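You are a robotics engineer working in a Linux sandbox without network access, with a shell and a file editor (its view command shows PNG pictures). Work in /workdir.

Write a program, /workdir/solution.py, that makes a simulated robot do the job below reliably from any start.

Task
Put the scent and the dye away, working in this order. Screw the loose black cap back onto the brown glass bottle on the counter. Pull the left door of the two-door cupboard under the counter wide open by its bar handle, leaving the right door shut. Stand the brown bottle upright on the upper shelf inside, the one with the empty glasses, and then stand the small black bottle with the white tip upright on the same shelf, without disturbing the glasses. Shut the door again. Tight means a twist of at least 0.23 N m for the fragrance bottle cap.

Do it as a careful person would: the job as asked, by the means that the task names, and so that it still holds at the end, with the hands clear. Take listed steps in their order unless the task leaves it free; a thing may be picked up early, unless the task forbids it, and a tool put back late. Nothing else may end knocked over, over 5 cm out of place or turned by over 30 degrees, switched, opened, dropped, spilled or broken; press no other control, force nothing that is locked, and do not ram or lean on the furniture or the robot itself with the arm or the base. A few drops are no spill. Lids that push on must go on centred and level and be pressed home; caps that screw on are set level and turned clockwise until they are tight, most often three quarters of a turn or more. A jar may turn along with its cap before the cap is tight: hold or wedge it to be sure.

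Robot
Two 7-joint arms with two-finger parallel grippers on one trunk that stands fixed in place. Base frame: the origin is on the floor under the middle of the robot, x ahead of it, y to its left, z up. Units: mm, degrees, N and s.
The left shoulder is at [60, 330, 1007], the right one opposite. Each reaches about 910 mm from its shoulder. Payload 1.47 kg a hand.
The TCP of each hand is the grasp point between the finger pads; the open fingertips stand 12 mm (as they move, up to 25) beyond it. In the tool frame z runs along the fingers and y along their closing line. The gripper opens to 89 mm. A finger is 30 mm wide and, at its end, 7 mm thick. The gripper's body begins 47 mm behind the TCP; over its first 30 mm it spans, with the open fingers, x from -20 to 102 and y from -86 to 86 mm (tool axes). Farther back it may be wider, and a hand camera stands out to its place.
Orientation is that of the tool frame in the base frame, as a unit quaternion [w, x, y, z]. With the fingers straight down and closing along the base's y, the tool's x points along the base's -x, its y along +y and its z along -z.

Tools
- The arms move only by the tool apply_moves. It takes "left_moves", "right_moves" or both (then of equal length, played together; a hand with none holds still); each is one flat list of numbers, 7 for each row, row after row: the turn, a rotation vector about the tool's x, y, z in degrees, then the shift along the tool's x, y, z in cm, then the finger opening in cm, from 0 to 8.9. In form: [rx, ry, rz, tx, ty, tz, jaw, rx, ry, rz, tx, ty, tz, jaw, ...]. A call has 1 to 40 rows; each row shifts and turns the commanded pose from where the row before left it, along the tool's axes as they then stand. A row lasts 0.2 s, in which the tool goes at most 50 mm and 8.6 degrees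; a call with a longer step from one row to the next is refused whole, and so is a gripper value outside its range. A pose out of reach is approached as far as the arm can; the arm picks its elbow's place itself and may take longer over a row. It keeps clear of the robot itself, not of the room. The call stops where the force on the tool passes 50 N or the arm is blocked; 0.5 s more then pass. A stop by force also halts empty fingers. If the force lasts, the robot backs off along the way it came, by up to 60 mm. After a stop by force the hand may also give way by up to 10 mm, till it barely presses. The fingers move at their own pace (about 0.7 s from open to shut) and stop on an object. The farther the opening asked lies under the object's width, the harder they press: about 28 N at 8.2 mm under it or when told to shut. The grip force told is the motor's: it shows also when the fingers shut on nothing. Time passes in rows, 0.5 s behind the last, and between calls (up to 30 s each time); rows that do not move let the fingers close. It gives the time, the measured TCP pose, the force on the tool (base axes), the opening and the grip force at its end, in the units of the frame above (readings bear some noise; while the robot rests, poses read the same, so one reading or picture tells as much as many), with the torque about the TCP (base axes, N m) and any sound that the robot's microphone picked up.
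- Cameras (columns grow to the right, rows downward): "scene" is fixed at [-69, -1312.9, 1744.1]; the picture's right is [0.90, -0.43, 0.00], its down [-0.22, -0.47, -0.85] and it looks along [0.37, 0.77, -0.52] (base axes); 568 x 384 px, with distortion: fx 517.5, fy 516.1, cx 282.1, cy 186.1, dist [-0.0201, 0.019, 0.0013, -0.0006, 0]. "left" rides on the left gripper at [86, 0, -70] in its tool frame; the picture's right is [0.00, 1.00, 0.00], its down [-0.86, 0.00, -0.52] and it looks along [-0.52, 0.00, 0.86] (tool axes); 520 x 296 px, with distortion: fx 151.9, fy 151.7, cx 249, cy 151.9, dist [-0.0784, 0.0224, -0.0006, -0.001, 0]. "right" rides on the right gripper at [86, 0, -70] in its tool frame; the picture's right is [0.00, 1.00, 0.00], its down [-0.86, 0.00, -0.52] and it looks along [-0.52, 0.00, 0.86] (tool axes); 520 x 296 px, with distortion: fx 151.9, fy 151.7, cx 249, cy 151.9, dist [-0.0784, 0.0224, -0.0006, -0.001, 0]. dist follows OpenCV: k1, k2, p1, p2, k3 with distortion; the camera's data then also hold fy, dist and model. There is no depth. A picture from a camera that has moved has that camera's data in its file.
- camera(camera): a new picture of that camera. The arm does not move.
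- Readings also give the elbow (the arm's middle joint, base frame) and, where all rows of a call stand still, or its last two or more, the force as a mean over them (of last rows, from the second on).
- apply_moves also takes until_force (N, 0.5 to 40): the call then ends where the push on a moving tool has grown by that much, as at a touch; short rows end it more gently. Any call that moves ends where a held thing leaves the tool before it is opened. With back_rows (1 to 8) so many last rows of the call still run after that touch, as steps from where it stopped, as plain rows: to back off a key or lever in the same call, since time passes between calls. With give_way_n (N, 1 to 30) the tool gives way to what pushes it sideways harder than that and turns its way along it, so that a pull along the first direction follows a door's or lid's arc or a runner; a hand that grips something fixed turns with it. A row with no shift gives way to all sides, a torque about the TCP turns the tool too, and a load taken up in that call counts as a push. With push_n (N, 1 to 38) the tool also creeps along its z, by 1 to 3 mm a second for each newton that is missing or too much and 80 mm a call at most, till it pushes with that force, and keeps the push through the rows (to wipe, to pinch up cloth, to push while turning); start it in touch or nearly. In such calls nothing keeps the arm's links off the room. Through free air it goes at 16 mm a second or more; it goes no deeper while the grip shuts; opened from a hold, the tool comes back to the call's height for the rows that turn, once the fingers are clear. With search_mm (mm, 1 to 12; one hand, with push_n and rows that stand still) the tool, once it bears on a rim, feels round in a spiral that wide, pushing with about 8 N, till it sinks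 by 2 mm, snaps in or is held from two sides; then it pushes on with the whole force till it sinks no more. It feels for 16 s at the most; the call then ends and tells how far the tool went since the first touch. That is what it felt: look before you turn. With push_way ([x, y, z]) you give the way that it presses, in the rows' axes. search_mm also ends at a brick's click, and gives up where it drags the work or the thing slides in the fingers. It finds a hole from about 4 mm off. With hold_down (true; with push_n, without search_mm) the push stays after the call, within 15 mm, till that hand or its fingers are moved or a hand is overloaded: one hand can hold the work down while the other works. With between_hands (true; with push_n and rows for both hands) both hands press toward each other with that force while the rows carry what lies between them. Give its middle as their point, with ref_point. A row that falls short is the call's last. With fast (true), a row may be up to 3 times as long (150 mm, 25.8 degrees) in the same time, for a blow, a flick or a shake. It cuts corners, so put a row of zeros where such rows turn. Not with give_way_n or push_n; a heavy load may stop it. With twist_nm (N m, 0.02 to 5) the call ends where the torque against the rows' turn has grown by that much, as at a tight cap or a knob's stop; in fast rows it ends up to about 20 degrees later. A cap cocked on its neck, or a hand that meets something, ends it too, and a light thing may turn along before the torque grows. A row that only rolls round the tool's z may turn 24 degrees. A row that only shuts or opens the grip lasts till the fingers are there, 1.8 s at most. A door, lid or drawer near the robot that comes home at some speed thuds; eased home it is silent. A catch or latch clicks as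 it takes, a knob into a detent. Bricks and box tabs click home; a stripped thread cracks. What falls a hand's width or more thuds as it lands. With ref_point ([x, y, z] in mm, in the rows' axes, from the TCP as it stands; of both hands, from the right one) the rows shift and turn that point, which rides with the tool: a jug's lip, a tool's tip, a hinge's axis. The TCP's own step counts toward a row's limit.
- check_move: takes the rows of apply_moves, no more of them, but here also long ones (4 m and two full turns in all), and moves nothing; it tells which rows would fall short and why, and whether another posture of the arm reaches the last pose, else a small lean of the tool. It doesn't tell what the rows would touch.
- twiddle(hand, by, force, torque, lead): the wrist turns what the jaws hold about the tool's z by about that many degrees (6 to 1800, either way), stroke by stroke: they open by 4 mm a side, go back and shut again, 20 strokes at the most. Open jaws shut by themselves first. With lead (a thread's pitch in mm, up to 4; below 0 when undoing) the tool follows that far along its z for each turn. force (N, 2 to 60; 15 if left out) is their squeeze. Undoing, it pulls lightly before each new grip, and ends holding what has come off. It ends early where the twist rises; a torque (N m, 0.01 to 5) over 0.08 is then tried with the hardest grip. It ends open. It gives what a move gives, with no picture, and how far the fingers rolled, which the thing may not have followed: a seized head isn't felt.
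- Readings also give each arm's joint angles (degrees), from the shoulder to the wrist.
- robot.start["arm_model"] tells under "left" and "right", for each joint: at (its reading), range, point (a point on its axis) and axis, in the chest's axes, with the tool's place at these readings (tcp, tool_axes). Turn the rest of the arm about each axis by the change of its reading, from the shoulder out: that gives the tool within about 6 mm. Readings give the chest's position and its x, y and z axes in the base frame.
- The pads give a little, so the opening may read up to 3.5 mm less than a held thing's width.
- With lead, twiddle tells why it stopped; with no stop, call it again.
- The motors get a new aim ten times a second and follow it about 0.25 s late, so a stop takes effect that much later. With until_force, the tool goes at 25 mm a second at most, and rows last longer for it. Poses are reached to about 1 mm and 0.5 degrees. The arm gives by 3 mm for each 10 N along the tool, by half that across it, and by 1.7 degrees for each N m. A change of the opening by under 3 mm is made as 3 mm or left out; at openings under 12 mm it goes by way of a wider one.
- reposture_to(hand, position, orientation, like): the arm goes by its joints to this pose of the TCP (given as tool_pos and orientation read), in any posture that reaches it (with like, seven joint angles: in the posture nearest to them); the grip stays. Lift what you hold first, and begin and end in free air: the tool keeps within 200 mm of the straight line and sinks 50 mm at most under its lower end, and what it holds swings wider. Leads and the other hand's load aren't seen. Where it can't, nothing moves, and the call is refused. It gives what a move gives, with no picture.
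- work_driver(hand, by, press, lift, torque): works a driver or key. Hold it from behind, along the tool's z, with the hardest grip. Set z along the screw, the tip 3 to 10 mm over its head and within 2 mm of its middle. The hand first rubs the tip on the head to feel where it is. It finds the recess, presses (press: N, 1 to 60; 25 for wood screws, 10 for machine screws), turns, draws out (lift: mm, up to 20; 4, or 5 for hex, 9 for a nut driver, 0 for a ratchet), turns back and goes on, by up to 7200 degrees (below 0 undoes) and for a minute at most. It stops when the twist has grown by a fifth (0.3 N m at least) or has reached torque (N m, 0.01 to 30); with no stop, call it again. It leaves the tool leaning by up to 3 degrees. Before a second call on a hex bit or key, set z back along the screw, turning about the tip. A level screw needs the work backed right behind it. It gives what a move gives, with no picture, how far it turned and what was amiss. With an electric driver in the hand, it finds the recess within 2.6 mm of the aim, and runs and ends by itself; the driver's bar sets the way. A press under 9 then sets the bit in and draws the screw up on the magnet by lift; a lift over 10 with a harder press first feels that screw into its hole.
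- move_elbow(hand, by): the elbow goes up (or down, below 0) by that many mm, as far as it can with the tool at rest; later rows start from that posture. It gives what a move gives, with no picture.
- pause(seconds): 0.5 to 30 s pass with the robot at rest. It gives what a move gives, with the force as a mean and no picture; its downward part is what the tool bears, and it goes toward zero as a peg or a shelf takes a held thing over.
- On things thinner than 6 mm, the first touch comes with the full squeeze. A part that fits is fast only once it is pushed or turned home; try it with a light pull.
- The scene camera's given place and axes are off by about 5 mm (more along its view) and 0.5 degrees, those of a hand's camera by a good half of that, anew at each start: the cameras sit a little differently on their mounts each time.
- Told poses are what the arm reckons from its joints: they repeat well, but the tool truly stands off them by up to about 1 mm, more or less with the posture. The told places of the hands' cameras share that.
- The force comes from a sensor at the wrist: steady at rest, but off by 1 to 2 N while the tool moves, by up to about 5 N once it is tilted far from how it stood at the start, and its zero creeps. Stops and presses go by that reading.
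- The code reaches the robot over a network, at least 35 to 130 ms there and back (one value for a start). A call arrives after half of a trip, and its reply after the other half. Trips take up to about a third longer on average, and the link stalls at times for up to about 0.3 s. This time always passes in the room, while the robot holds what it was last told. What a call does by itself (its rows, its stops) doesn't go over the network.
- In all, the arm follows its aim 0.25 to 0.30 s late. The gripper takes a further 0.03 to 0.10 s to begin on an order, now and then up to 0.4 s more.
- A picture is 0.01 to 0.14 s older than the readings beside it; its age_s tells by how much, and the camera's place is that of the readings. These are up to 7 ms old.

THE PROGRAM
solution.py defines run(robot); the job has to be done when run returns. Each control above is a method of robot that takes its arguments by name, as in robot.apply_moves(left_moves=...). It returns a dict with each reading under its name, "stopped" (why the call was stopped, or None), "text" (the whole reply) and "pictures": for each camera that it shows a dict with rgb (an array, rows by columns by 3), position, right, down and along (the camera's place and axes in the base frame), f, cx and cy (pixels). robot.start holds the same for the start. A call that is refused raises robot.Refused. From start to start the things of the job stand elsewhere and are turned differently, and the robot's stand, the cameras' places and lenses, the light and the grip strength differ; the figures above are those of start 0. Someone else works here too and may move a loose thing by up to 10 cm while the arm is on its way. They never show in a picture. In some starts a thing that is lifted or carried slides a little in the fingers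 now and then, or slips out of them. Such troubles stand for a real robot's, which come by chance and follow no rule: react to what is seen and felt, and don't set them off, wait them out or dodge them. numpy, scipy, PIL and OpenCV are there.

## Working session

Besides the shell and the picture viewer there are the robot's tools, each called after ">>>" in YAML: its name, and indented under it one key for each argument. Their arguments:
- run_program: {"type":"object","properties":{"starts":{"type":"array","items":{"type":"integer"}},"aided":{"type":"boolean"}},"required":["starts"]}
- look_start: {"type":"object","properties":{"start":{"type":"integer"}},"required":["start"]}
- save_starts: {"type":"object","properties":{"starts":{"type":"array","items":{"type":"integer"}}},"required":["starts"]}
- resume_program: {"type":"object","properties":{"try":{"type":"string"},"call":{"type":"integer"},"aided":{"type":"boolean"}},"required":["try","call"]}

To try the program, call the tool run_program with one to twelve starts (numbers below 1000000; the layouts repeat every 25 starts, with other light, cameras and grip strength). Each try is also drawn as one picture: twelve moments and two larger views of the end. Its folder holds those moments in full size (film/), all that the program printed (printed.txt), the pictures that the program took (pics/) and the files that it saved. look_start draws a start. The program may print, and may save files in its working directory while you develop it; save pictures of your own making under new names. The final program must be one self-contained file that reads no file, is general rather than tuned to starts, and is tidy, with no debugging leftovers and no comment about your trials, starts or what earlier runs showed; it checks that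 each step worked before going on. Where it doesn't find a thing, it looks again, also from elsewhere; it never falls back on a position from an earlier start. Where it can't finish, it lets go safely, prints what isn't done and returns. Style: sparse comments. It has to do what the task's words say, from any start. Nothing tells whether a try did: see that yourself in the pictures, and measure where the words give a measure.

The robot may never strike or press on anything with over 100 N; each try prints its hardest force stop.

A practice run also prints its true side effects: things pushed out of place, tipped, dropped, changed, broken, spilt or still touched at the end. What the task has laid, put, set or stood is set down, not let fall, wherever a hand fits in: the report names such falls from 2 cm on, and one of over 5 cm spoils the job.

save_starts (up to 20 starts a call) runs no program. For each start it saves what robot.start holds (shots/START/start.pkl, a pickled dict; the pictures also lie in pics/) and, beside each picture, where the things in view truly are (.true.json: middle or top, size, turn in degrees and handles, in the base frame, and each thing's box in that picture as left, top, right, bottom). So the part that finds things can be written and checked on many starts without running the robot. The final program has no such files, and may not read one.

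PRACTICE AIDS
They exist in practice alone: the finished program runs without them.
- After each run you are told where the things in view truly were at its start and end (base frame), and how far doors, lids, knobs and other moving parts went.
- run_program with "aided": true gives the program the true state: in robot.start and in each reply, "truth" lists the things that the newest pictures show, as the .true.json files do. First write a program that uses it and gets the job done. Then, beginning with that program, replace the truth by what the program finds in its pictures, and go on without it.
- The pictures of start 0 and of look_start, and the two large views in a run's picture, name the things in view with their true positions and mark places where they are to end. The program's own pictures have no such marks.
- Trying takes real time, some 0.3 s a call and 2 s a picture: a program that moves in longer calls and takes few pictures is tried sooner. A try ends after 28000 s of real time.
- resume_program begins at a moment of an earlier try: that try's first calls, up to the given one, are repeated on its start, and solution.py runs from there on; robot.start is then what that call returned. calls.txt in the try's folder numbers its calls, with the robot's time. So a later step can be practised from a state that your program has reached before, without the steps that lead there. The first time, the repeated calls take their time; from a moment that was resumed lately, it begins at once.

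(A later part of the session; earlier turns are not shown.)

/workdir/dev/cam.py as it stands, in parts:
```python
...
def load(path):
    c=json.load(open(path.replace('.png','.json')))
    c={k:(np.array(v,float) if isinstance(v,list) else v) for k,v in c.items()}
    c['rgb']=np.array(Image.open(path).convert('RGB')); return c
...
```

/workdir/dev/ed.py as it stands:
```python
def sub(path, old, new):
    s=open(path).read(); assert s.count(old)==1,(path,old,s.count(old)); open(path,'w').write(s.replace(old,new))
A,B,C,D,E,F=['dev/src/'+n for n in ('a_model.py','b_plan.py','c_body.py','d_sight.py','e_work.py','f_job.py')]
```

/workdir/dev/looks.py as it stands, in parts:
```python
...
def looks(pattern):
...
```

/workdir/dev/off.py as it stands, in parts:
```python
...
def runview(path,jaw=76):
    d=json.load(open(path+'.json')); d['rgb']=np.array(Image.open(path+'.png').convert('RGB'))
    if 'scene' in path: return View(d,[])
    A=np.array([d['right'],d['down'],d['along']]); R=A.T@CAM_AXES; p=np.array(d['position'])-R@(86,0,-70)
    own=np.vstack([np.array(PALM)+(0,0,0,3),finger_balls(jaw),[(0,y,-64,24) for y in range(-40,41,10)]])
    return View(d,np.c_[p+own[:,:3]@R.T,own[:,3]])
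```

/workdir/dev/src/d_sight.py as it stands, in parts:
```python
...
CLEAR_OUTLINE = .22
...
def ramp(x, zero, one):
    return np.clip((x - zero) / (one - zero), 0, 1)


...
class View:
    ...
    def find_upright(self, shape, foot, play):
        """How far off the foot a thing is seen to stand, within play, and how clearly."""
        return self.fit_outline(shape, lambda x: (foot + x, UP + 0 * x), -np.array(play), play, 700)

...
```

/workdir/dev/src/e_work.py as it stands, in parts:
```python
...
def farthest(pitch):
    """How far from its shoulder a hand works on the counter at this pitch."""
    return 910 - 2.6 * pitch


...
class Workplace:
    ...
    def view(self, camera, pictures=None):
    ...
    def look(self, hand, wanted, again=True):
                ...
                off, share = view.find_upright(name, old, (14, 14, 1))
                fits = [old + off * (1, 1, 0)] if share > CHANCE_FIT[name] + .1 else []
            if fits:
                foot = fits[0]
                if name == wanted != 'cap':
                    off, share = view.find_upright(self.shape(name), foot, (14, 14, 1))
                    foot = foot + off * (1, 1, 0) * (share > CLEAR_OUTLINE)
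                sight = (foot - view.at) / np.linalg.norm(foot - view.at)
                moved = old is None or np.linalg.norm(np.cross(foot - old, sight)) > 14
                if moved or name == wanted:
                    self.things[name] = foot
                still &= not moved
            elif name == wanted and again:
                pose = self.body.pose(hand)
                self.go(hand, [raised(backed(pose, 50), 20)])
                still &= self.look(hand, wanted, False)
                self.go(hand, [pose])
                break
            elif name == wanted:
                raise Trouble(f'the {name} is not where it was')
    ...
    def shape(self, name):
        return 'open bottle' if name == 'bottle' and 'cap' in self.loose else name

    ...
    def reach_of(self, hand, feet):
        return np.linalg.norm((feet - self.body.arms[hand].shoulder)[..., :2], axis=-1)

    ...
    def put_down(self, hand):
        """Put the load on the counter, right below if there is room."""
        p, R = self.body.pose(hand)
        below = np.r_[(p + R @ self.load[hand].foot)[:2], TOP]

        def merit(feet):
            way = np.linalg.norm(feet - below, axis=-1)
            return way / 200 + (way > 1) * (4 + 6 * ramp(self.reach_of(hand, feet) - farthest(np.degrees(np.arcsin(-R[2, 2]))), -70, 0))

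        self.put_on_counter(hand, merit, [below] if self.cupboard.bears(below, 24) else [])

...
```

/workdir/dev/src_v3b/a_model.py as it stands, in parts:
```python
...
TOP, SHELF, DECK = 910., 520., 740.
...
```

>>> run_program:
  starts: [29,80,101,102,103,107,108,110,111,112,114,116]
  aided: true

```text
start 29: the program ran to its end; ended at 294 s after 132 calls; force stops 0; side effects: none; picture: runs/044_start29/film.png
truly, at the start (base frame, mm): lemon fragrance bottle middle [621.0, -80.0, 960.0], turned 100.0 degrees; left wax counter cupboard door middle [582.0, 37.0, 510.0], turned to 0.0 degrees (shut 0.0, open 94.0); dye bottle middle [716.0, 80.0, 954.0], turned -90.0 degrees
truly, at the end (base frame, mm): lemon fragrance bottle middle [644.0, 75.0, 569.0], turned 112.0 degrees; left wax counter cupboard door middle [582.0, 37.0, 510.0], turned to -0.0 degrees (shut 0.0, open 94.0); dye bottle middle [645.0, -46.0, 564.0], turned -90.0 degrees; dropper cap middle [645.0, -46.0, 599.0], turned -90.0 degrees
truly, parts that move: left wax counter cupboard door turns from 0 (shut) to 94 (open) degrees: 0 at the start, 0 to 87.9 on the way, -0 at the end; right wax counter cupboard door turns from 0 (shut) to 94 (open) degrees: 0 at the start, 0 to 0 on the way, 0 at the end; second wax counter drawer slides from 0 (shut) to 475 (open) mm: 0 at the start, 0 to 0 on the way, 0 at the end; third wax counter drawer slides from 0 (shut) to 475 (open) mm: 0 at the start, 0 to 0 on the way, 0 at the end; top wax counter drawer slides from 0 (shut) to 475 (open) mm: 0 at the start, 0 to 0 on the way, 0 at the end
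Done.

start 80: the program ran to its end; ended at 717 s after 308 calls; force stops 0; side effects: none; picture: runs/044_start80/film.png
truly, at the start (base frame, mm): lemon fragrance bottle middle [794.0, 555.0, 960.0], turned 130.0 degrees; left wax counter cupboard door middle [598.0, 437.0, 510.0], turned to 0.0 degrees (shut 0.0, open 94.0); dye bottle middle [710.0, 611.0, 954.0], turned -45.0 degrees; dropper cap middle [710.0, 611.0, 989.0], turned -45.0 degrees
truly, at the end (base frame, mm): lemon fragrance bottle middle [633.0, 582.0, 569.0], turned 73.0 degrees; left wax counter cupboard door middle [598.0, 437.0, 510.0], turned to -0.0 degrees (shut 0.0, open 94.0); wax counter cupboard top shelf top [938.0, 505.0, 520.0], turned -45.0 degrees; dye bottle middle [620.0, 512.0, 564.0], turned -56.0 degrees; dropper cap middle [620.0, 512.0, 599.0], turned -56.0 degrees; fragrance bottle cap middle [633.0, 582.0, 615.0], turned -40.0 degrees
truly, parts that move: left wax counter cupboard door turns from 0 (shut) to 94 (open) degrees: 0 at the start, 0 to 81.6 on the way, -0 at the end; top wax counter drawer slides from 0 (shut) to 475 (open) mm: 0 at the start, 0 to 0 on the way, 0 at the end; second wax counter drawer slides from 0 (shut) to 475 (open) mm: 0 at the start, 0 to 0 on the way, 0 at the end; right wax counter cupboard door turns from 0 (shut) to 94 (open) degrees: 0 at the start, 0 to 0 on the way, 0 at the end; third wax counter drawer slides from 0 (shut) to 475 (open) mm: 0 at the start, 0 to 0 on the way, 0 at the end
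solution.py:1386: RuntimeWarning: invalid value encountered in arcsin
  return way / 200 + (way > 1) * (4 + 6 * ramp(self.reach_of(hand, feet) - farthest(np.degrees(np.arcsin(-R[2, 2]))), -70, 0))
Done.

start 101: the program ran to its end; ended at 321 s after 140 calls; force stops 0; side effects: none; picture: runs/044_start101/film.png
truly, at the start (base frame, mm): lemon fragrance bottle middle [783.0, -77.0, 960.0], turned -123.0 degrees; left wax counter cupboard door middle [632.0, -14.0, 510.0], turned to 0.0 degrees (shut 0.0, open 94.0); dye bottle middle [710.0, 63.0, 954.0], turned -90.0 degrees; dropper cap middle [710.0, 63.0, 989.0], turned -90.0 degrees; fragrance bottle cap middle [710.0, -220.0, 919.0], turned -90.0 degrees
truly, at the end (base frame, mm): lemon fragrance bottle middle [697.0, -137.0, 569.0], turned -76.0 degrees; left wax counter cupboard door middle [632.0, -14.0, 510.0], turned to -0.0 degrees (shut 0.0, open 94.0); dye bottle middle [729.0, -18.0, 564.0], turned -112.0 degrees; fragrance bottle cap middle [697.0, -137.0, 615.0], turned -53.0 degrees; dropper cap middle [729.0, -18.0, 599.0], turned -112.0 degrees
truly, parts that move: left wax counter cupboard door turns from 0 (shut) to 94 (open) degrees: 0 at the start, 0 to 88 on the way, -0 at the end; right wax counter cupboard door turns from 0 (shut) to 94 (open) degrees: 0 at the start, 0 to 0 on the way, 0 at the end; top wax counter drawer slides from 0 (shut) to 475 (open) mm: 0 at the start, 0 to 0 on the way, 0 at the end
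Done.

start 102: the program ran to its end; ended at 288 s after 117 calls; force stops 0; side effects: none; picture: runs/044_start102/film.png
truly, at the start (base frame, mm): lemon fragrance bottle middle [565.0, 49.0, 960.0], turned 38.0 degrees; left wax counter cupboard door middle [582.0, 36.0, 510.0], turned to 0.0 degrees (shut 0.0, open 94.0); dye bottle middle [717.0, 80.0, 954.0], turned -90.0 degrees; fragrance bottle cap middle [660.0, -170.0, 919.0], turned -90.0 degrees; dropper cap middle [717.0, 80.0, 989.0], turned -90.0 degrees
truly, at the end (base frame, mm): lemon fragrance bottle middle [650.0, -86.0, 569.0], turned 27.0 degrees; left wax counter cupboard door middle [582.0, 36.0, 510.0], turned to -0.0 degrees (shut 0.0, open 94.0); dye bottle middle [648.0, 36.0, 564.0], turned -82.0 degrees; fragrance bottle cap middle [650.0, -86.0, 615.0], turned -95.0 degrees; dropper cap middle [648.0, 36.0, 599.0], turned -82.0 degrees
truly, parts that move: left wax counter cupboard door turns from 0 (shut) to 94 (open) degrees: 0 at the start, 0 to 88.6 on the way, -0 at the end; right wax counter cupboard door turns from 0 (shut) to 94 (open) degrees: 0 at the start, 0 to 0 on the way, 0 at the end; top wax counter drawer slides from 0 (shut) to 475 (open) mm: 0 at the start, 0 to 0 on the way, 0 at the end
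Done.

start 103: the program ran to its end; ended at 344 s after 156 calls; force stops 0; side effects: none; picture: runs/044_start103/film.png
truly, at the start (base frame, mm): lemon fragrance bottle middle [799.0, -125.0, 960.0], turned -23.0 degrees; left wax counter cupboard door middle [632.0, 86.0, 510.0], turned to 0.0 degrees (shut 0.0, open 94.0); dye bottle middle [758.0, 130.0, 954.0], turned -90.0 degrees
truly, at the end (base frame, mm): lemon fragrance bottle middle [700.0, 4.0, 569.0], turned -33.0 degrees; left wax counter cupboard door middle [632.0, 86.0, 510.0], turned to -0.0 degrees (shut 0.0, open 94.0); dye bottle middle [700.0, 124.0, 564.0], turned -65.0 degrees; dropper cap middle [700.0, 124.0, 599.0], turned -65.0 degrees
truly, parts that move: left wax counter cupboard door turns from 0 (shut) to 94 (open) degrees: 0 at the start, 0 to 88.3 on the way, -0 at the end; right wax counter cupboard door turns from 0 (shut) to 94 (open) degrees: 0 at the start, 0 to 0 on the way, 0 at the end; top wax counter drawer slides from 0 (shut) to 475 (open) mm: 0 at the start, 0 to 0 on the way, 0 at the end; second wax counter drawer slides from 0 (shut) to 475 (open) mm: 0 at the start, 0 to 0 on the way, 0 at the end; third wax counter drawer slides from 0 (shut) to 475 (open) mm: 0 at the start, 0 to 0 on the way, 0 at the end
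Done.

start 107: the program ran to its end; ended at 408 s after 176 calls; force stops 0; side effects: none; picture: runs/044_start107/film.png
truly, at the start (base frame, mm): lemon fragrance bottle middle [801.0, 54.0, 960.0], turned 74.0 degrees; left wax counter cupboard door middle [532.0, -14.0, 510.0], turned to 0.0 degrees (shut 0.0, open 94.0); dye bottle middle [610.0, 131.0, 954.0], turned -90.0 degrees; fragrance bottle cap middle [610.0, -220.0, 919.0], turned -90.0 degrees; dropper cap middle [610.0, 131.0, 989.0], turned -90.0 degrees
truly, at the end (base frame, mm): lemon fragrance bottle middle [602.0, 66.0, 569.0], turned 135.0 degrees; left wax counter cupboard door middle [532.0, -14.0, 510.0], turned to -0.0 degrees (shut 0.0, open 94.0); dye bottle middle [601.0, -134.0, 564.0], turned -114.0 degrees; dropper cap middle [601.0, -134.0, 599.0], turned -114.0 degrees
truly, parts that move: left wax counter cupboard door turns from 0 (shut) to 94 (open) degrees: 0 at the start, 0 to 71 on the way, -0 at the end; top wax counter drawer slides from 0 (shut) to 475 (open) mm: 0 at the start, 0 to 0 on the way, 0 at the end; right wax counter cupboard door turns from 0 (shut) to 94 (open) degrees: 0 at the start, 0 to 0 on the way, 0 at the end; second wax counter drawer slides from 0 (shut) to 475 (open) mm: 0 at the start, 0 to 0 on the way, 0 at the end; third wax counter drawer slides from 0 (shut) to 475 (open) mm: 0 at the start, 0 to 0 on the way, 0 at the end
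Trouble: the bottle slid in the fingers.
Done.

start 108: the program ran to its end; ended at 345 s after 156 calls; force stops 0; side effects: none; picture: runs/044_start108/film.png
truly, at the start (base frame, mm): lemon fragrance bottle middle [835.0, 66.0, 960.0], turned 96.0 degrees; left wax counter cupboard door middle [632.0, -64.0, 510.0], turned to 0.0 degrees (shut 0.0, open 94.0); dye bottle middle [747.0, -20.0, 954.0], turned -90.0 degrees
truly, at the end (base frame, mm): lemon fragrance bottle middle [698.0, -186.0, 569.0], turned 45.0 degrees; left wax counter cupboard door middle [632.0, -64.0, 510.0], turned to -0.0 degrees (shut 0.0, open 94.0); dye bottle middle [701.0, -26.0, 564.0], turned -74.0 degrees; fragrance bottle cap middle [698.0, -186.0, 615.0], turned -91.0 degrees; dropper cap middle [701.0, -26.0, 599.0], turned -74.0 degrees
truly, parts that move: left wax counter cupboard door turns from 0 (shut) to 94 (open) degrees: 0 at the start, 0 to 88.1 on the way, -0 at the end; top wax counter drawer slides from 0 (shut) to 475 (open) mm: 0 at the start, 0 to 0 on the way, 0 at the end; second wax counter drawer slides from 0 (shut) to 475 (open) mm: 0 at the start, 0 to 0 on the way, 0 at the end; right wax counter cupboard door turns from 0 (shut) to 94 (open) degrees: 0 at the start, 0 to 0 on the way, 0 at the end; third wax counter drawer slides from 0 (shut) to 475 (open) mm: 0 at the start, 0 to 0 on the way, 0 at the end
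Done.

start 110: the program ran to its end; ended at 279 s after 126 calls; force stops 0; side effects: none; picture: runs/044_start110/film.png
truly, at the start (base frame, mm): lemon fragrance bottle middle [868.0, -14.0, 960.0], turned -36.0 degrees; left wax counter cupboard door middle [532.0, 86.0, 510.0], turned to 0.0 degrees (shut 0.0, open 94.0); dye bottle middle [610.0, 83.0, 954.0], turned -90.0 degrees; dropper cap middle [610.0, 83.0, 989.0], turned -90.0 degrees; fragrance bottle cap middle [610.0, -120.0, 919.0], turned -90.0 degrees
truly, at the end (base frame, mm): lemon fragrance bottle middle [596.0, 162.0, 569.0], turned 76.0 degrees; left wax counter cupboard door middle [532.0, 86.0, 510.0], turned to -0.0 degrees (shut 0.0, open 94.0); dye bottle middle [596.0, -37.0, 564.0], turned -87.0 degrees; dropper cap middle [596.0, -37.0, 599.0], turned -87.0 degrees; fragrance bottle cap middle [596.0, 162.0, 615.0], turned -20.0 degrees
truly, parts that move: left wax counter cupboard door turns from 0 (shut) to 94 (open) degrees: 0 at the start, 0 to 71 on the way, -0 at the end; right wax counter cupboard door turns from 0 (shut) to 94 (open) degrees: 0 at the start, 0 to 0 on the way, 0 at the end; second wax counter drawer slides from 0 (shut) to 475 (open) mm: 0 at the start, 0 to 0 on the way, 0 at the end; third wax counter drawer slides from 0 (shut) to 475 (open) mm: 0 at the start, 0 to 0 on the way, 0 at the end; top wax counter drawer slides from 0 (shut) to 475 (open) mm: 0 at the start, 0 to 0 on the way, 0 at the end
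Done.

start 111: the program ran to its end; ended at 300 s after 132 calls; force stops 0; side effects: none; picture: runs/044_start111/film.png
truly, at the start (base frame, mm): lemon fragrance bottle middle [791.0, -137.0, 960.0], turned 166.0 degrees; left wax counter cupboard door middle [582.0, -64.0, 510.0], turned to 0.0 degrees (shut 0.0, open 94.0); dye bottle middle [660.0, 166.0, 954.0], turned -90.0 degrees; dropper cap middle [660.0, 166.0, 989.0], turned -90.0 degrees; fragrance bottle cap middle [660.0, -270.0, 919.0], turned -90.0 degrees
truly, at the end (base frame, mm): left wax counter cupboard door middle [582.0, -64.0, 510.0], turned to -0.0 degrees (shut 0.0, open 94.0); dye bottle middle [650.0, -108.0, 564.0], turned -110.0 degrees; dropper cap middle [650.0, -108.0, 599.0], turned -110.0 degrees; fragrance bottle cap middle [650.0, 14.0, 615.0], turned -82.0 degrees; decoration mould middle [893.0, -188.0, 921.0], turned -78.0 degrees
truly, parts that move: left wax counter cupboard door turns from 0 (shut) to 94 (open) degrees: 0 at the start, 0 to 88.5 on the way, -0 at the end; right wax counter cupboard door turns from 0 (shut) to 94 (open) degrees: 0 at the start, 0 to 0 on the way, 0 at the end; second wax counter drawer slides from 0 (shut) to 475 (open) mm: 0 at the start, 0 to 0 on the way, 0 at the end; third wax counter drawer slides from 0 (shut) to 475 (open) mm: 0 at the start, 0 to 0 on the way, 0 at the end; top wax counter drawer slides from 0 (shut) to 475 (open) mm: 0 at the start, 0 to 0 on the way, 0 at the end
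Done.

start 112: the program ran to its end; ended at 303 s after 129 calls; force stops 0; side effects: none; picture: runs/044_start112/film.png
truly, at the start (base frame, mm): lemon fragrance bottle middle [651.0, -342.0, 960.0], turned 99.0 degrees; left wax counter cupboard door middle [632.0, -14.0, 510.0], turned to 0.0 degrees (shut 0.0, open 94.0); dye bottle middle [710.0, -32.0, 954.0], turned -90.0 degrees; dropper cap middle [710.0, -32.0, 989.0], turned -90.0 degrees
truly, at the end (base frame, mm): lemon fragrance bottle middle [699.0, 65.0, 569.0], turned 152.0 degrees; left wax counter cupboard door middle [632.0, -14.0, 510.0], turned to -0.0 degrees (shut 0.0, open 94.0); dye bottle middle [698.0, -54.0, 564.0], turned -55.0 degrees; dropper cap middle [698.0, -54.0, 599.0], turned -55.0 degrees
truly, parts that move: left wax counter cupboard door turns from 0 (shut) to 94 (open) degrees: 0 at the start, 0 to 87.9 on the way, -0 at the end; right wax counter cupboard door turns from 0 (shut) to 94 (open) degrees: 0 at the start, 0 to 0 on the way, 0 at the end; second wax counter drawer slides from 0 (shut) to 475 (open) mm: 0 at the start, 0 to 0 on the way, 0 at the end; third wax counter drawer slides from 0 (shut) to 475 (open) mm: 0 at the start, 0 to 0 on the way, 0 at the end; top wax counter drawer slides from 0 (shut) to 475 (open) mm: 0 at the start, 0 to 0 on the way, 0 at the end
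Done.

start 114: the program ran to its end; ended at 348 s after 147 calls; force stops 0; side effects: none; picture: runs/044_start114/film.png
truly, at the start (base frame, mm): lemon fragrance bottle middle [909.0, 134.0, 960.0], turned 141.0 degrees; left wax counter cupboard door middle [632.0, -13.0, 510.0], turned to 0.0 degrees (shut 0.0, open 94.0); dye bottle middle [710.0, 130.0, 954.0], turned -90.0 degrees
truly, at the end (base frame, mm): lemon fragrance bottle middle [699.0, -138.0, 569.0], turned 130.0 degrees; left wax counter cupboard door middle [632.0, -13.0, 510.0], turned to -0.0 degrees (shut 0.0, open 94.0); dye bottle middle [699.0, -17.0, 564.0], turned -115.0 degrees; fragrance bottle cap middle [699.0, -138.0, 615.0], turned -73.0 degrees
truly, parts that move: left wax counter cupboard door turns from 0 (shut) to 94 (open) degrees: 0 at the start, 0 to 88 on the way, -0 at the end; top wax counter drawer slides from 0 (shut) to 475 (open) mm: 0 at the start, 0 to 0 on the way, 0 at the end; second wax counter drawer slides from 0 (shut) to 475 (open) mm: 0 at the start, 0 to 0 on the way, 0 at the end; right wax counter cupboard door turns from 0 (shut) to 94 (open) degrees: 0 at the start, 0 to 0 on the way, 0 at the end
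Done.

start 116: the program ran to its end; ended at 365 s after 163 calls; force stops 0; side effects: none; picture: runs/044_start116/film.png
truly, at the start (base frame, mm): lemon fragrance bottle middle [881.0, -25.0, 960.0], turned 67.0 degrees; left wax counter cupboard door middle [632.0, 36.0, 510.0], turned to 0.0 degrees (shut 0.0, open 94.0); dye bottle middle [679.0, 80.0, 954.0], turned -90.0 degrees; dropper cap middle [679.0, 80.0, 989.0], turned -90.0 degrees
truly, at the end (base frame, mm): lemon fragrance bottle middle [696.0, -86.0, 569.0], turned 96.0 degrees; left wax counter cupboard door middle [632.0, 36.0, 510.0], turned to -0.0 degrees (shut 0.0, open 94.0); dye bottle middle [698.0, 34.0, 564.0], turned -103.0 degrees; dropper cap middle [698.0, 34.0, 599.0], turned -103.0 degrees
truly, parts that move: left wax counter cupboard door turns from 0 (shut) to 94 (open) degrees: 0 at the start, 0 to 88.2 on the way, -0 at the end; right wax counter cupboard door turns from 0 (shut) to 94 (open) degrees: 0 at the start, 0 to 0 on the way, 0 at the end
Trouble: the bottle has been moved.
Done.
```

```bash
cd /workdir && python3 dev/summ.py runs/044_start* | cut -c1-220; grep -v "^   #\|^   fit\|^    true" runs/044_start80/log.txt | cut -c1-170
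```

```text
044_start101 seat 1027.4 1027.5 thr 1024.9 tw 1 0.31 1025.1 F [] slips [] low 0.34 [] short [] {'click'}
044_start102 seat 1037.2 1027.2 1027.3 thr 1024.9 tw 1 0.4 1024.4 F [] slips [] low 0.38 [('D', '4')] short [] {'click'}
044_start103 seat 1037.6 1027.4 1027.5 thr 1024.6 tw 1 0.38 1025.0 F [] slips [] low 0.34 [] short [] {'click'}
044_start107 seat 1038.1 1037.4 1028.2 1028.0 thr 1025.3 tw 1 0.34 1024.7 F [] slips ['26.9 -3.2', '27.9 -3.2', '27.5 -3.4', '3. 2.9', '3.8 7.5'] low 0.3 [('B', '6'), ('C', '6')] short [] {'click'}
044_start108 seat 1037.5 1037.6 1037.7 1037.8 1037.5 1027.7 1027.6 thr 1025.2 tw 1 0.39 1025.2 F [] slips ['3.6 -0.3', '4.3 -0.2'] low 0.31 [] short [] {'click'}
044_start110 seat 1038.1 1027.9 1028.0 thr 1025.5 tw 1 0.38 1024.6 F [] slips [] low 0.34 [] short [] {'click'}
044_start111 seat 1027.8 1027.7 thr 1025.3 tw 1 0.35 1025.3 F [] slips [] low 0.36 [] short [] {'click'}
044_start112 seat 1027.8 1027.8 thr 1025.7 tw 1 0.38 1024.0 F [(82, 11)] slips [] low 0.41 [] short [] {'click'}
044_start114 seat 1038.0 1037.9 1027.7 1027.9 thr 1025.7 tw 1 0.38 1025.0 F [] slips [] low 0.39 [] short [] {'click'}
044_start116 seat 1038.1 1028.6 1028.6 thr 1026.5 tw 1 0.37 1024.3 F [] slips [] low 0.17 [] short [] {'click'}
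044_start29 seat 1027.8 1027.8 thr 1025.3 tw 2 0.39 1024.9 F [] slips ['1.2 4.'] low 0.43 [] short [] {'click'}
044_start80 seat 1028.2 1028.2 thr 1025.7 tw 1 0.37 1048.4 F [(134, 7)] slips ['3.5 2.2', '3.5 3.'] low 0.26 [] short [] {'click'}
   survey (array([457. , 571.5,   0. ]), 45.0) {'bottle': [797.9, 560.0], 'dye': [712.6, 614.3], 'cap': [799.2, 349.7]}
  > right to park the right hand n293 cost 0.3 lead True tag  q [ 23. -33. -16.  97. -10. 115. -85.] dev 1.1
  > left to the bottle n246 cost 1.2 lead True tag [57. 28.] q [-31.  30.  39.  85. -87.  62.  97.] dev 2.9
   look 3 bottle {'bottle': [794.0, 553.5], 'dye': [712.6, 614.3], 'cap': [799.2, 349.7]}
   look 5 bottle {'bottle': [793.9, 552.5], 'dye': [712.6, 614.3], 'cap': [799.2, 349.7]}
  > left to set the bottle down n316 cost 4.3 lead True tag [644. 433. 910.] q [-25.  20.  37. 111. -83.  71. 122.] dev 0.3
  > left to the cap n251 cost 1.5 lead True tag [22. 62.] q [-30.  33.  49.  73. -44.  63.  44.] dev 1.5
   look 20 cap {'dye': [712.6, 614.3], 'cap': [797.7, 345.5], 'bottle': [634.7, 450.0]}
  > left to the cap n250 cost 1.3 lead True tag [21. 62.] q [-31.  34.  50.  73. -45.  63.  44.] dev 0.8
   look 22 cap {'dye': [712.6, 614.3], 'cap': [797.4, 345.4], 'bottle': [634.7, 450.0]}
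  > left to set the cap down n344 cost 2.6 lead True tag [556. 628. 910.] q [-59.  13.  38. 109. -42.  53.  83.] dev 0.6
  > left to the bottle n222 cost 1.2 lead True tag 90 q [-41.  29.  44.  67. -20.  91.  74.] dev 0.7
   look 32 bottle {'dye': [712.6, 614.3], 'bottle': [646.0, 432.1], 'cap': [556.2, 627.9]}
  > left to the bottle n233 cost 1.1 lead True tag 90 q [-37.  32.  44.  64. -21.  92.  76.] dev 0.4
   look 34 bottle {'dye': [712.6, 614.3], 'bottle': [646.2, 432.0], 'cap': [556.2, 627.9]}
  > left to the cap n234 cost 1.0 lead True tag -90 q [-65.  29.  51.  70. -22.  91.  12.] dev 1.9
   look 43 cap {'dye': [712.6, 614.3], 'bottle': [646.0, 432.5], 'cap': [555.7, 629.2]}
  > left to the neck n108 cost 0.4 lead True tag 31.0 q [-36.  30.  40.  66. -19.  90. 120.] dev 0.8
   look 52 bottle {'dye': [712.6, 614.3], 'bottle': [648.1, 430.8]}
  > left to the cap n254 cost 0.3 lead True tag  q [ -46.   41.   67.   61.  -37.   98. -126.] dev 1.0
   look 67 bottle {'dye': [712.6, 614.3], 'bottle': [647.4, 433.3]}
  > left to the other hand n73 cost 4.2 lead False tag  q [-34.   8.  36.  96.  -5.  78. 130.] dev 4.6
  > right to hold the bottle n22 cost 1.4 lead True tag [92.  8. 42.] q [  37.   28.  -11.   87.   97.   66. -113.] dev 3.7
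  > left to set the bottle down n306 cost nan lead False tag [482. 724. 910.] q [ 89. -55. -86.  73. -56. 102. 125.] dev 1.9
  > right to park the right hand n323 cost 0.5 lead True tag  q [ 12. -32. -11.  97.  -6. 114. -40.] dev 3.4
  > left to park the left hand n300 cost 0.4 lead True tag  q [ 70. -46. -30.  95. -26. 125. 122.] dev 1.5
  > left to the handle n25 cost 2.3 lead True tag [  0.   1.   0.  33.  88. 819.   0.] q [ 86.  40. -68. 125. -44.  27. 113.] dev 6.4
  > left to park the left hand n249 cost 1.1 lead True tag  q [ 118.   43. -155.   99. -165.  -79.   96.] dev 2.2
  > left to the handle n7 cost 3.8 lead False tag [-45.   1.   0.  20.  20. 765.   0.] q [  56.  -72. -124.  139.  170.  -48.   60.] dev 4.3
  > left to park the left hand n243 cost 1.7 lead False tag  q [ 21. -62. -23. 123.   2.  84.  53.] dev 3.0
  > left to the handle n25 cost 3.5 lead False tag [-45.   1.   0.  40.  40. 765.   0.] q [ 48. -68. -94. 149. 153. -53.  93.] dev 1.1
  > left to park the left hand n243 cost 1.6 lead False tag  q [ 14. -60. -22. 123.   7.  84.  48.] dev 4.0
  > left to the handle n19 cost 4.1 lead False tag [-45.   1. 180.  40.  40. 765.   0.] q [  50.  -60. -101.  144.  160.  -57. -103.] dev 4.4
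  > left to the bottle n219 cost 3.4 lead False tag [103.  28.] q [ 55.  24. -81. 111. -44.  60. 101.] dev 0.3
   look 244 bottle {'dye': [712.6, 614.3], 'bottle': [483.6, 720.1]}
   look 246 bottle {'dye': [712.6, 614.3], 'bottle': [483.7, 720.8]}
  > left to set the bottle down n223 cost 2.0 lead True tag [633. 580. 520.] q [ 57.  82. -40.  86. -16.  51. 132.] dev 0.9
  > left to the dye n234 cost 2.1 lead True tag [84. 28.] q [ 37.  46. -62.  79. -24.  57.  85.] dev 1.6
   look 262 dye {'dye': [710.4, 607.9], 'bottle': [633.5, 579.9]}
   look 264 dye {'dye': [710.5, 608.3], 'bottle': [633.5, 579.9]}
  > left to set the dye down n238 cost 1.8 lead True tag [619. 509. 520.] q [ 66.  78. -40. 102. -22.  40. 138.] dev 1.8
  > left to park the left hand n271 cost 1.0 lead True tag  q [ 128.   35. -159.   97.   13.  116.  151.] dev 6.1
  > left to the door n37 cost 2.8 lead False tag [   0    1  180   70   38 -200] q [  32.   31.  -96.  148. -123.  -63. -156.] dev 4.3
  > left to the door n310 cost 0.9 lead True tag [  30.    0.  180.   50.   15. -200.] q [ 86.  52. -70. 140. -35.  24. -55.] dev 0.7
Done.
```

```bash
cd /workdir && grep -v "^   #" runs/044_start116/log.txt | cut -c1-150 | sed -n 1,60p
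```

```text
    true 0 B[881, -25, 960]/0 D[679, 80, 954]/0
   survey (array([623.1, 226.7,   0. ]), -0.0) {'bottle': [881.7, -27.7], 'dye': [678.8, 76.7], 'cap': [708.3, -174.5]}
  > left to park the left hand n297 cost 0.3 lead True tag  q [  38.  -36.  -23.   96.  -15.  117. -127.] dev 0.8
  > right to the bottle n162 cost 1.4 lead True tag [20. 36.] q [ 36.  39. -22.  72.  30.  18. -19.] dev 1.5
    true r B[881, -25, 960]/0 D[679, 80, 954]/0 C[710, -170, 919]/0
   fit open bottle [-1.5 -0.6 -0.1] 0.47
   look 3 bottle {'bottle': [881.5, -23.3], 'dye': [678.8, 76.7], 'cap': [708.3, -174.5]}
    true r B[881, -25, 960]/0 D[679, 80, 954]/0 C[710, -170, 919]/0
   fit open bottle [-0.9 -0.4 -0.9] 0.46
   look 5 bottle {'bottle': [881.9, -24.6], 'dye': [678.8, 76.7], 'cap': [708.3, -174.5]}
    true r B[881, -25, 960]/0 D[679, 80, 954]/0 C[710, -170, 919]/0
   fit open bottle [-0.6  0.8 -2.4] 0.67
    true r B[881, -24, 984]/0 D[679, 80, 954]/0 C[710, -170, 919]/0
   fit open bottle [-0.1  0.2 -0.4 -0.5] 0.65
  > right to set the bottle down n308 cost 2.7 lead True tag [628. -63. 910.] q [ -21.   24.   39.  106.   53.   45. -103.] dev 3.0
    true r B[627, -64, 984]/0 D[679, 80, 954]/0 C[710, -170, 919]/0
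   fit open bottle [ 0.3 -0.3  0.7  0.5] 0.63
    true r B[628, -64, 960]/0 D[679, 80, 954]/0 C[710, -170, 919]/0
   fit open bottle [ 0.4 -0.4  0.9  0.4] 0.6
    true r B[628, -64, 960]/0 D[679, 80, 954]/0 C[710, -170, 919]/0
   fit open bottle [-0.5  0.3 -1.3] 0.54
  > right to the cap n273 cost 1.2 lead True tag [44. 76.] q [ -4.  27.  20.  68.  -2.  74. -30.] dev 0.4
    true r B[628, -64, 960]/0 D[679, 80, 954]/0 C[710, -170, 919]/0
   look 20 cap {'dye': [678.8, 76.7], 'cap': [709.8, -168.5], 'bottle': [628.5, -63.3]}
  > right to set the cap down n344 cost 1.0 lead True tag [ 658. -223.  910.] q [-10.  19.  19.  98.   2.  53. -36.] dev 0.4
  > right to the bottle n229 cost 1.4 lead True tag 90 q [ 15.  39.  23.  46. -14.  97. -29.] dev 1.5
    true r B[628, -64, 960]/0 D[679, 80, 954]/0 C[658, -223, 919]/0
   fit open bottle [2.6 4.1 0.8] 0.46
   look 30 bottle {'dye': [678.8, 76.7], 'bottle': [627.6, -63.1], 'cap': [658.9, -223.4]}
  > right to the cap n235 cost 1.0 lead True tag -90 q [10. 30.  0. 58. -0. 92. 70.] dev 0.6
    true r B[627, -62, 960]/0 D[679, 80, 954]/0 C[658, -223, 919]/0
   look 39 cap {'dye': [678.8, 76.7], 'bottle': [604.1, -65.9], 'cap': [660.9, -223.2]}
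  > right to the cap n238 cost 0.9 lead True tag -90 q [10. 31. -0. 57.  0. 92. 70.] dev 1.0
    true r B[627, -62, 960]/0 D[679, 80, 954]/0 C[658, -223, 919]/0
   look 41 cap {'dye': [678.8, 76.7], 'bottle': [604.1, -65.9], 'cap': [661.1, -223.9]}
Trouble: the bottle has been moved.
    true s B[627, -62, 960]/0 D[679, 80, 954]/0 C[661, -223, 919]/0
    true l B[627, -62, 960]/0 D[679, 80, 954]/0 C[661, -223, 919]/0
    true r B[627, -62, 960]/0 D[679, 80, 954]/0 C[661, -223, 919]/0
   survey (array([623.1, 226.7,   0. ]), -0.0) {'dye': [675.5, 81.6], 'bottle': [625.6, -60.2], 'cap': [661.6, -221.4]}
  > right to the cap n277 cost 0.3 lead True tag  q [-24.  30.  29.  66.  17.  86. -89.] dev 0.4
    true r B[627, -62, 960]/0 D[679, 80, 954]/0 C[661, -223, 919]/0
   fit cap [-0.1  0.5  0.2] 0.88
   fit cap [ -0.2  -0.8 -89.7] 0.39
   fit cap [ 0.9  4.1 -0.8] 0.22
   fit cap [ 6.  5. 11.] 0.33
   fit cap [ 1.3 -1.7 -0.7] 0.17
   fit cap [   6.     6.  -175.1] 0.29
   fit cap [-0.7  9.  -0. ] 0.2
   fit cap [  6.    0.6 175.2] 0.2
  > right to the cap n271 cost 0.3 lead True tag  q [ -1.  32.  20.  57.  -5.  87. -45.] dev 0.2
    true r B[627, -62, 960]/0 D[679, 80, 954]/0 C[661, -223, 919]/0
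   fit cap [2.3 2.8 0.6] 0.75
  > right to the bottle n229 cost 1.4 lead True tag -90 q [22. 37.  7. 47. -4. 96. 57.] dev 0.5
    true r B[627, -62, 960]/0 D[679, 80, 954]/0 C[661, -223, 919]/0
   fit open bottle [ 1.2 -0.5  0. ] 0.43
   look 57 bottle {'dye': [675.5, 81.6], 'bottle': [629.3, -60.5], 'cap': [658.7, -222.0]}
  > right to the cap n236 cost 1.1 lead True tag -90 q [ 9. 30.  3. 58. -1. 92. 71.] dev 1.2
    true r B[628, -61, 960]/0 D[679, 80, 954]/0 C[661, -223, 919]/0
   look 66 cap {'dye': [675.5, 81.6], 'bottle': [628.9, -61.2], 'cap': [663.7, -223.5]}
```

```bash
cd /workdir && cat > /tmp/t12.py <<'E'
import sys; sys.argv=['x']
exec(open('dev/looks.py').read().split("if __name__")[0])
tiles=[]
for d in looks('runs/044_start116')+looks('runs/044_start80'):
    if d['next'].startswith(('   look 39 ','   look 20 cap')):
        v=runview(d['pic'],d['jaw']); foot=np.r_[d['T']['B'][0][:2],TOP]
        print(d['pic'],d['next'],v.find_upright('open bottle',foot,(6,6,1)),v.find_upright('open bottle',foot+(30,0,0),(6,6,1)),v.find_upright('open bottle',foot+(0,-25,0),(6,6,1)))
        tiles.append(v.rgb.astype(np.uint8))
Image.fromarray(np.hstack(tiles)).save('/tmp/m.png')
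E
python3 /tmp/t12.py
```

```text
runs/044_start116/pics/026_right    look 20 cap {'dye': [678.8, 76.7], 'cap': [709.8, -168.5], 'bottle': [628.5, -63.3]} (array([-0.5,  1.4, -0.9]), np.float64(0.48375690044197595)) (array([-5.7, -6. , -1. ]), np.float64(0.13959121058560722)) (array([-1.5, -6. , -1. ]), np.float64(0.05895847737215263))
runs/044_start116/pics/050_right    look 39 cap {'dye': [678.8, 76.7], 'bottle': [604.1, -65.9], 'cap': [660.9, -223.2]} (array([ 4.5, -1.2,  0. ]), np.float64(0.3677314630362811)) (array([ 5.6, -6. ,  0.8]), np.float64(0.11932754239555766)) (array([ 6. ,  6. , -0.1]), np.float64(0.01049932413145127))
runs/044_start80/pics/026_left    look 20 cap {'dye': [712.6, 614.3], 'cap': [797.7, 345.5], 'bottle': [634.7, 450.0]} (array([ 1.9, -4.9, -1. ]), np.float64(0.4135337209655488)) (array([-6. ,  5.1,  1. ]), np.float64(0.05781058840420916)) (array([-6. , -5.6,  1. ]), np.float64(0.1127860945493148))
```

View /tmp/m.png

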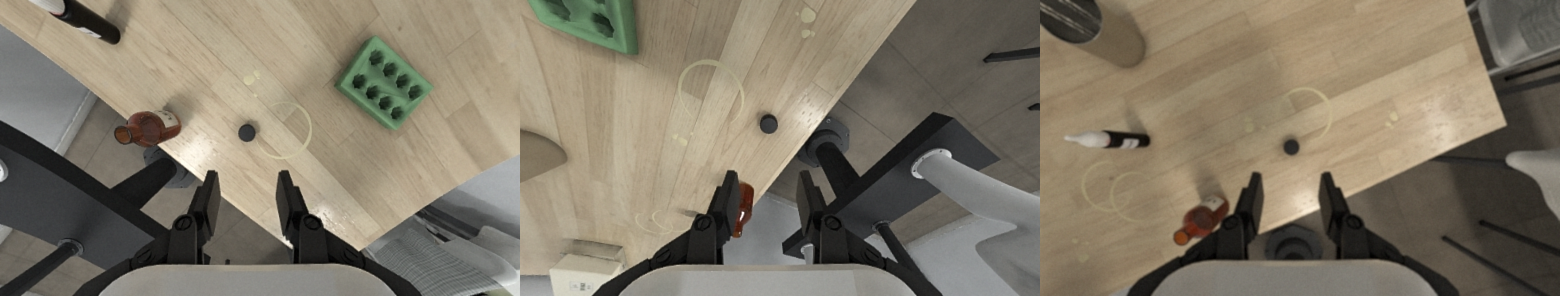

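```bash
cd /workdir && python3 - <<'E'
exec(open('dev/ed.py').read())
sub(E, """                moved = old is None or np.linalg.norm(np.cross(foot - old, sight)) > 14
""", """                moved = old is None or np.linalg.norm(np.cross(foot - old, sight)) > 14
                if moved and old is not None and name not in (wanted, 'cap'):  # half hidden, it only seems to have moved
                    moved = view.find_upright(self.shape(name), old, (6, 6, 1))[1] < CLEAR_OUTLINE + .08
""")
sub(E, """        below = np.r_[(p + R @ self.load[hand].foot)[:2], TOP]
""", """        below = np.r_[(p + R @ self.load[hand].foot)[:2], TOP]
        limit = farthest(np.degrees(np.arctan2(-R[2, 2], np.hypot(*R[:2, 2]))))
""")
sub(E, """(4 + 6 * ramp(self.reach_of(hand, feet) - farthest(np.degrees(np.arcsin(-R[2, 2]))), -70, 0))""", """(4 + 6 * ramp(self.reach_of(hand, feet), limit - 70, limit))""")
E
grep -n "arcsin\|arccos" dev/src/*.py | cut -c1-170
cat > /tmp/t13.py <<'E'
import re,glob,os,numpy as np
for run in sorted(glob.glob('runs/0[34]*_start*')):
    if not os.path.exists(run+'/log.txt'): continue
    last={}; gripped=False
    for l in open(run+'/log.txt'):
        m=re.search(r' w([\d.]+)/(\d+)',l)
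        if m and float(m.group(2))>5:
            w=float(m.group(1))
            for k in ('B','C','D'):
                if 20<w<50: last.pop(k,None) if (k=='B' and (w>40 or True)) or k=='C' or (k=='D' and w<27.2) else None
        if l.startswith('    true '):
            for a,b,c in re.findall(r'([BCD])(\[.*?\])/([\w.]+)',l):
                p=np.array(eval(b))
                if a in last and np.linalg.norm(p-last[a])>12 and abs(p[2]-last[a][2])<3: print(run,a,last[a],p)
                last[a]=p
E
python3 /tmp/t13.py | head -20
```

```text
dev/src/a_model.py:304:        return np.degrees(np.arccos(np.clip((R @ self.up)[..., 2], -1, 1)))
```

```bash
cd /workdir && cat > /tmp/t13.py <<'E'
import re,glob,os,numpy as np
n=0
for run in sorted(glob.glob('runs/0[2-4]*_start*')):
    if not os.path.exists(run+'/log.txt'): continue
    last={}; n+=1
    for l in open(run+'/log.txt'):
        m=re.search(r' p(\[.*?\]) .* w([\d.]+)/(\d+)',l)
        if m and float(m.group(3))>5:
            p=np.array(eval(m.group(1)))
            for k in list(last):
                if np.linalg.norm((p-last[k])[:2])<30: last.pop(k)
        if l.startswith('    true '):
            for a,b,c in re.findall(r'([BCD])(\[.*?\])/([\w.]+)',l):
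                p=np.array(eval(b))
                if a in last and np.linalg.norm(p-last[a])>9 and abs(p[2]-last[a][2])<3: print(run,a,last[a],p)
                last[a]=p
print(n)
E
python3 /tmp/t13.py | head -20; grep -n "J\b\|'J'" dev/mock.py | head; sed -n 1,200p dev/mock.py | head -150
```

```text
runs/036_start13 B [657 -38 984] [556 -81 983]
runs/036_start14 B [910 134 984] [631 -70 984]
runs/036_start15 B [ 678 -355  984] [ 644 -335  985]
runs/036_start15 C [ 678 -354 1030] [ 644 -335 1030]
runs/036_start16 B [882 -27 984] [629 -63 984]
runs/036_start18 B [ 735 -104  984] [626 -43 984]
runs/036_start19 B [ 719 -239  984] [ 673 -302  984]
runs/036_start21 B [645 126 984] [ 608 -228  984]
runs/036_start22 B [654 -81 984] [ 652 -121  984]
runs/036_start24 B [700 -82 985] [ 626 -110  983]
runs/036_start3 B [ 798 -124  984] [ 628 -251  984]
runs/036_start6 B [ 646 -240  984] [629 -62 984]
runs/037_start25 B [ 744 -158  984] [ 660 -140  984]
runs/037_start30 B [794 557 984] [670 443 984]
runs/037_start33 B [834  65 984] [ 645 -142  984]
runs/037_start34 B [ 721 -126  984] [605 -47 984]
runs/037_start36 B [ 790 -136  984] [624 -60 985]
runs/037_start42 B [ 469 -823  984] [ 518 -614  985]
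runs/037_start44 B [ 718 -238  983] [ 666 -183  984]
runs/037_start46 B [645 127 984] [ 601 -232  984]
101:VERB=os.environ.get('V'); JIT=int(os.environ.get('J',0))
exec(open('dev/off.py').read())
import types, traceback, os
class Refused(Exception): pass
class Mock:
    """kinematic stand-in: least-norm arms, things attach to shut fingers"""
    Refused=Refused
    def __init__(s,start,jitter=0):
        s.d,s.cup,s.th,s.arms=layout(start); s.start=s.d
        rng=np.random.default_rng(start+1000*jitter)
        if jitter:
            for n in s.th:
                for k in range(50):
                    f=s.th[n]+np.r_[rng.uniform(-1,1,2)*80,0]
                    if s.cup.bears(f,22) and all(np.linalg.norm(f-g)>62 for m,g in s.th.items() if m!=n) and s.cup.local(f)[0]<340: s.th[n]=f; break
        s.q={h:np.radians(s.d[h+'_joint angles']) for h in HANDS}; s.w={h:89. for h in HANDS}; s.held={h:None for h in HANDS}
        s.t=0; s.n=0; s.door=0; s.pics=0; s.notes=[]; s.capped=False; s.rep=0; s.maxdoor=0; s.gap=(99,0); s.lean=0
    def reply(s,stopped=None):
        r={'stopped':stopped,'text':'','time_s':round(s.t,1)}; s.n+=1
        for h in HANDS:
            (p,),(R,)=s.arms[h].poses(s.q[h]); x,y,z,w=Rotation.from_matrix(R).as_quat()
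            r.update({h+'_tool_pos':p.round(1).tolist(),h+'_orientation':[w,x,y,z],h+'_joint angles':np.degrees(s.q[h]).round(1).tolist(),h+'_gripper_width':s.w[h],h+'_force':[0,0,s.fz(h)],h+'_wrist_torque':[0,0,getattr(s,'tq',0)],h+'_grip_force':0})
        return r
    def fz(s,h):
        if not(s.held[h] and s.held[h][0]=='cap' and np.linalg.norm((s.th['cap']-s.th['bottle'])[:2])<8): return 0
        z=s.th['cap'][2]-TOP-90
        if z<1.1: s.seated=True
        return 4 if z<-1.5 else -1.3 if z>1.5 and getattr(s,'seated',0) else 0
    def carry(s,h):
        (p,),(R,)=s.arms[h].poses(s.q[h])
        g=Space(s.arms[h],s.w[h],s.cup.blocks()+s.cup.door_blocks(s.door,['bar','door']),Space(s.arms[OTHER[h]],s.w[OTHER[h]],[]).balls(s.q[OTHER[h]])).gaps(s.q[h])[0]
        s.gap=min(s.gap,(round(float(g[:2].min()),1),s.n,int(g[:2].argmin())))
        if s.held[h] and s.held[h][0]=='bar':
            s.door=(bearing((BAR_U, BAR_V)) - bearing(s.cup.local(p + 6 * R[:, 2])) + 90) % 360 - 90; s.maxdoor=max(s.maxdoor,s.door)
        elif not s.held[h] and s.w[h]==0:
            for x in (-15,15):
                t=s.cup.local(p+R@(x,0,24.2)); a=(-bearing(t))%360-90
                if t[2]<868 and 120<np.hypot(*t[:2])<385 and s.door-8<a<s.door: s.door=max(a,0); s.firm=a<-.5
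        elif s.held[h]:
            s.th[s.held[h][0]]=p+R@s.held[h][1]; s.lean=max(s.lean,np.degrees(np.arccos(min(1,(R@s.held[h][2])[2]))))
    def apply_moves(s,left_moves=None,right_moves=None,until_force=None,twist_nm=None,push_n=None):
        h='left' if left_moves else 'right'; rows=np.reshape(left_moves or right_moves,(-1,7)); a=s.arms[h]
        (p,),(R,)=a.poses(s.q[h]); s.t+=.6; stop=None
        for r in rows:
            roll=not r[[0,1,3,4,5]].any()
            assert np.linalg.norm(r[3:6])<=5 and np.linalg.norm(r[:3])<=(24 if roll else 8.6) and 0<=r[6]<=8.9,r
            p=p+R@r[3:6]*10; R=R@Rotation.from_rotvec(r[:3],degrees=True).as_matrix(); s.t+=.2
            q,miss=a.solve(s.q[h],p,R,6); s.q[h]=q[0]
            if miss[0]>3: s.notes.append(f'short{s.n}')
            if r[6]==0 and not s.held[h] and s.w[h]>0:
                s.t+=.5; s.w[h]=0
                for n,f in s.th.items():
                    if np.linalg.norm((p+24*R[:,2]*(n=='cap')-f)[:2])<14 and -5<p[2]-f[2]<125:
                        s.w[h]=28. if p[2]-f[2]>105 else 2*SIZE[n][0]-1; s.held[h]=(n,R.T@(f-p),R.T@UP)
                if np.linalg.norm((p+6*R[:,2]-s.cup.at(BAR_U,BAR_V,0,s.door))[:2])<10 and p[2]<840: s.w[h]=11.6; s.held[h]=('bar',)
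            elif r[6]>0: s.held[h]=None; s.w[h]=r[6]*10; s.tq=0
            s.carry(h)
            if until_force and getattr(s,'firm',0): stop='force'; s.firm=0; break
            if until_force and s.held[h]:
                n=s.held[h][0]
                if n=='bar': hit=s.door>s.cup.widest(-1)
                else:
                    f=s.th[n]; hit=f[2]<(SHELF if f[2]<700 else TOP+90 if n=='cap' and np.linalg.norm((f-s.th['bottle'])[:2])<8 else TOP)+1
                if hit: stop='force'; break
        if push_n: s.th.pop('cap'); s.held[h]=None; s.capped=True
        if twist_nm: stop='torque'; s.tq=.5
        return s.reply(stop)
    def reposture_to(s,hand,position,orientation,like):
        s.q[hand]=np.radians(like); s.t+=1.1; s.rep+=1; s.carry(hand); return s.reply()
    def pause(s,seconds): s.t+=seconds; return s.reply()
def survey(self,pictures=None):
    m=self.body.robot
    if not self.cupboard:
        V=start_views(m.d,m.arms); self.cupboard=Cupboard(*m.cup.hinge[:2],m.cup.yaw)
        self.clutter=[b for b in find_clutter(V,m.cup,layout(m.s)[2]) if distance_to(np.array(list(m.th.values()))+5*UP,[b]).min()>25]
    self.things.update({n:m.th[n].copy() for n in self.standing()})
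def look(self,hand,wanted,again=True): self.body.robot.pics+=1; return True
def see(self,hand): self.body.robot.pics+=1; return True
Job.survey,Job.look,Job.see_handles=survey,look,see
find_cupboard=lambda v:None
SLIP=float(os.environ.get('S',0))
class Eye:
    def __init__(s,j,h): s.j,s.h=j,h; j.body.robot.pics+=1
    def find_upright(s,*a): return np.zeros(3),1.
    def fit_outline(s,*a):
        L,m=s.j.load[s.h],s.j.body.robot; x=getattr(L,'x',np.zeros(4))
        if RNG.random()<SLIP*(.3 if not hasattr(L,'x') else 1):
            x=x+(RNG.uniform(2,8),RNG.uniform(0,8)*(L.gripped[1][0]>.3),0,0); f,u=L.slid(x); m.held[s.h]=(L.name,f,u); m.carry(s.h); m.notes.append(f'slip{x[0]:.0f}/{x[1]:.0f}')
        L.x=x; return x,1.
Job.view=lambda self,h,pictures=None: Eye(self,h)
_att=Job.attempt; _app=Job.approach; _fetch=Job.fetch
def attempt(self,action,*a):
    m=self.body.robot; t=m.t; r=_att(self,action,*a); m.notes.append(f'[{m.t-t:.0f}]'); return r
def approach(self,plans,purpose):
    m=self.body.robot; t=m.t; p=_app(self,plans,purpose)
    if VERB: print(f'   {p.hand} {purpose} n{len(plans)} cost {p.cost:.1f} lead {bool(p.lead)} dt {m.t-t:.0f} tag {np.round(p.tag) if p.tag is not None else ""} q {np.degrees(p.joints[0]).round()} #{m.n}')
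    if p.cost>4: m.notes.append(f'{purpose}:{p.cost:.1f}')
    return p
def fetch(self,name,merit):
    _fetch(self,name,merit); self.body.robot.notes.append(f'fetch-{name}')
Job.attempt,Job.approach,Job.fetch=attempt,approach,fetch
VERB=os.environ.get('V'); JIT=int(os.environ.get('J',0))
for st in map(int,sys.argv[1:]):
    m=Mock(st,JIT); m.s=st; t=time.time()
    import io,contextlib
    buf=io.StringIO()
    try:
        with contextlib.redirect_stdout(sys.stdout if VERB else buf): run(m)
    except Exception: traceback.print_exc()
    print(st,buf.getvalue().replace('\n',' '),f'sim {m.t:.0f} calls {m.n} rep {m.rep} pics {m.pics} door {m.maxdoor:.0f}/{m.door:.0f} gap {m.gap} lean {m.lean:.0f} cpu {time.time()-t:.0f}',*m.notes[:22],flush=True)
```

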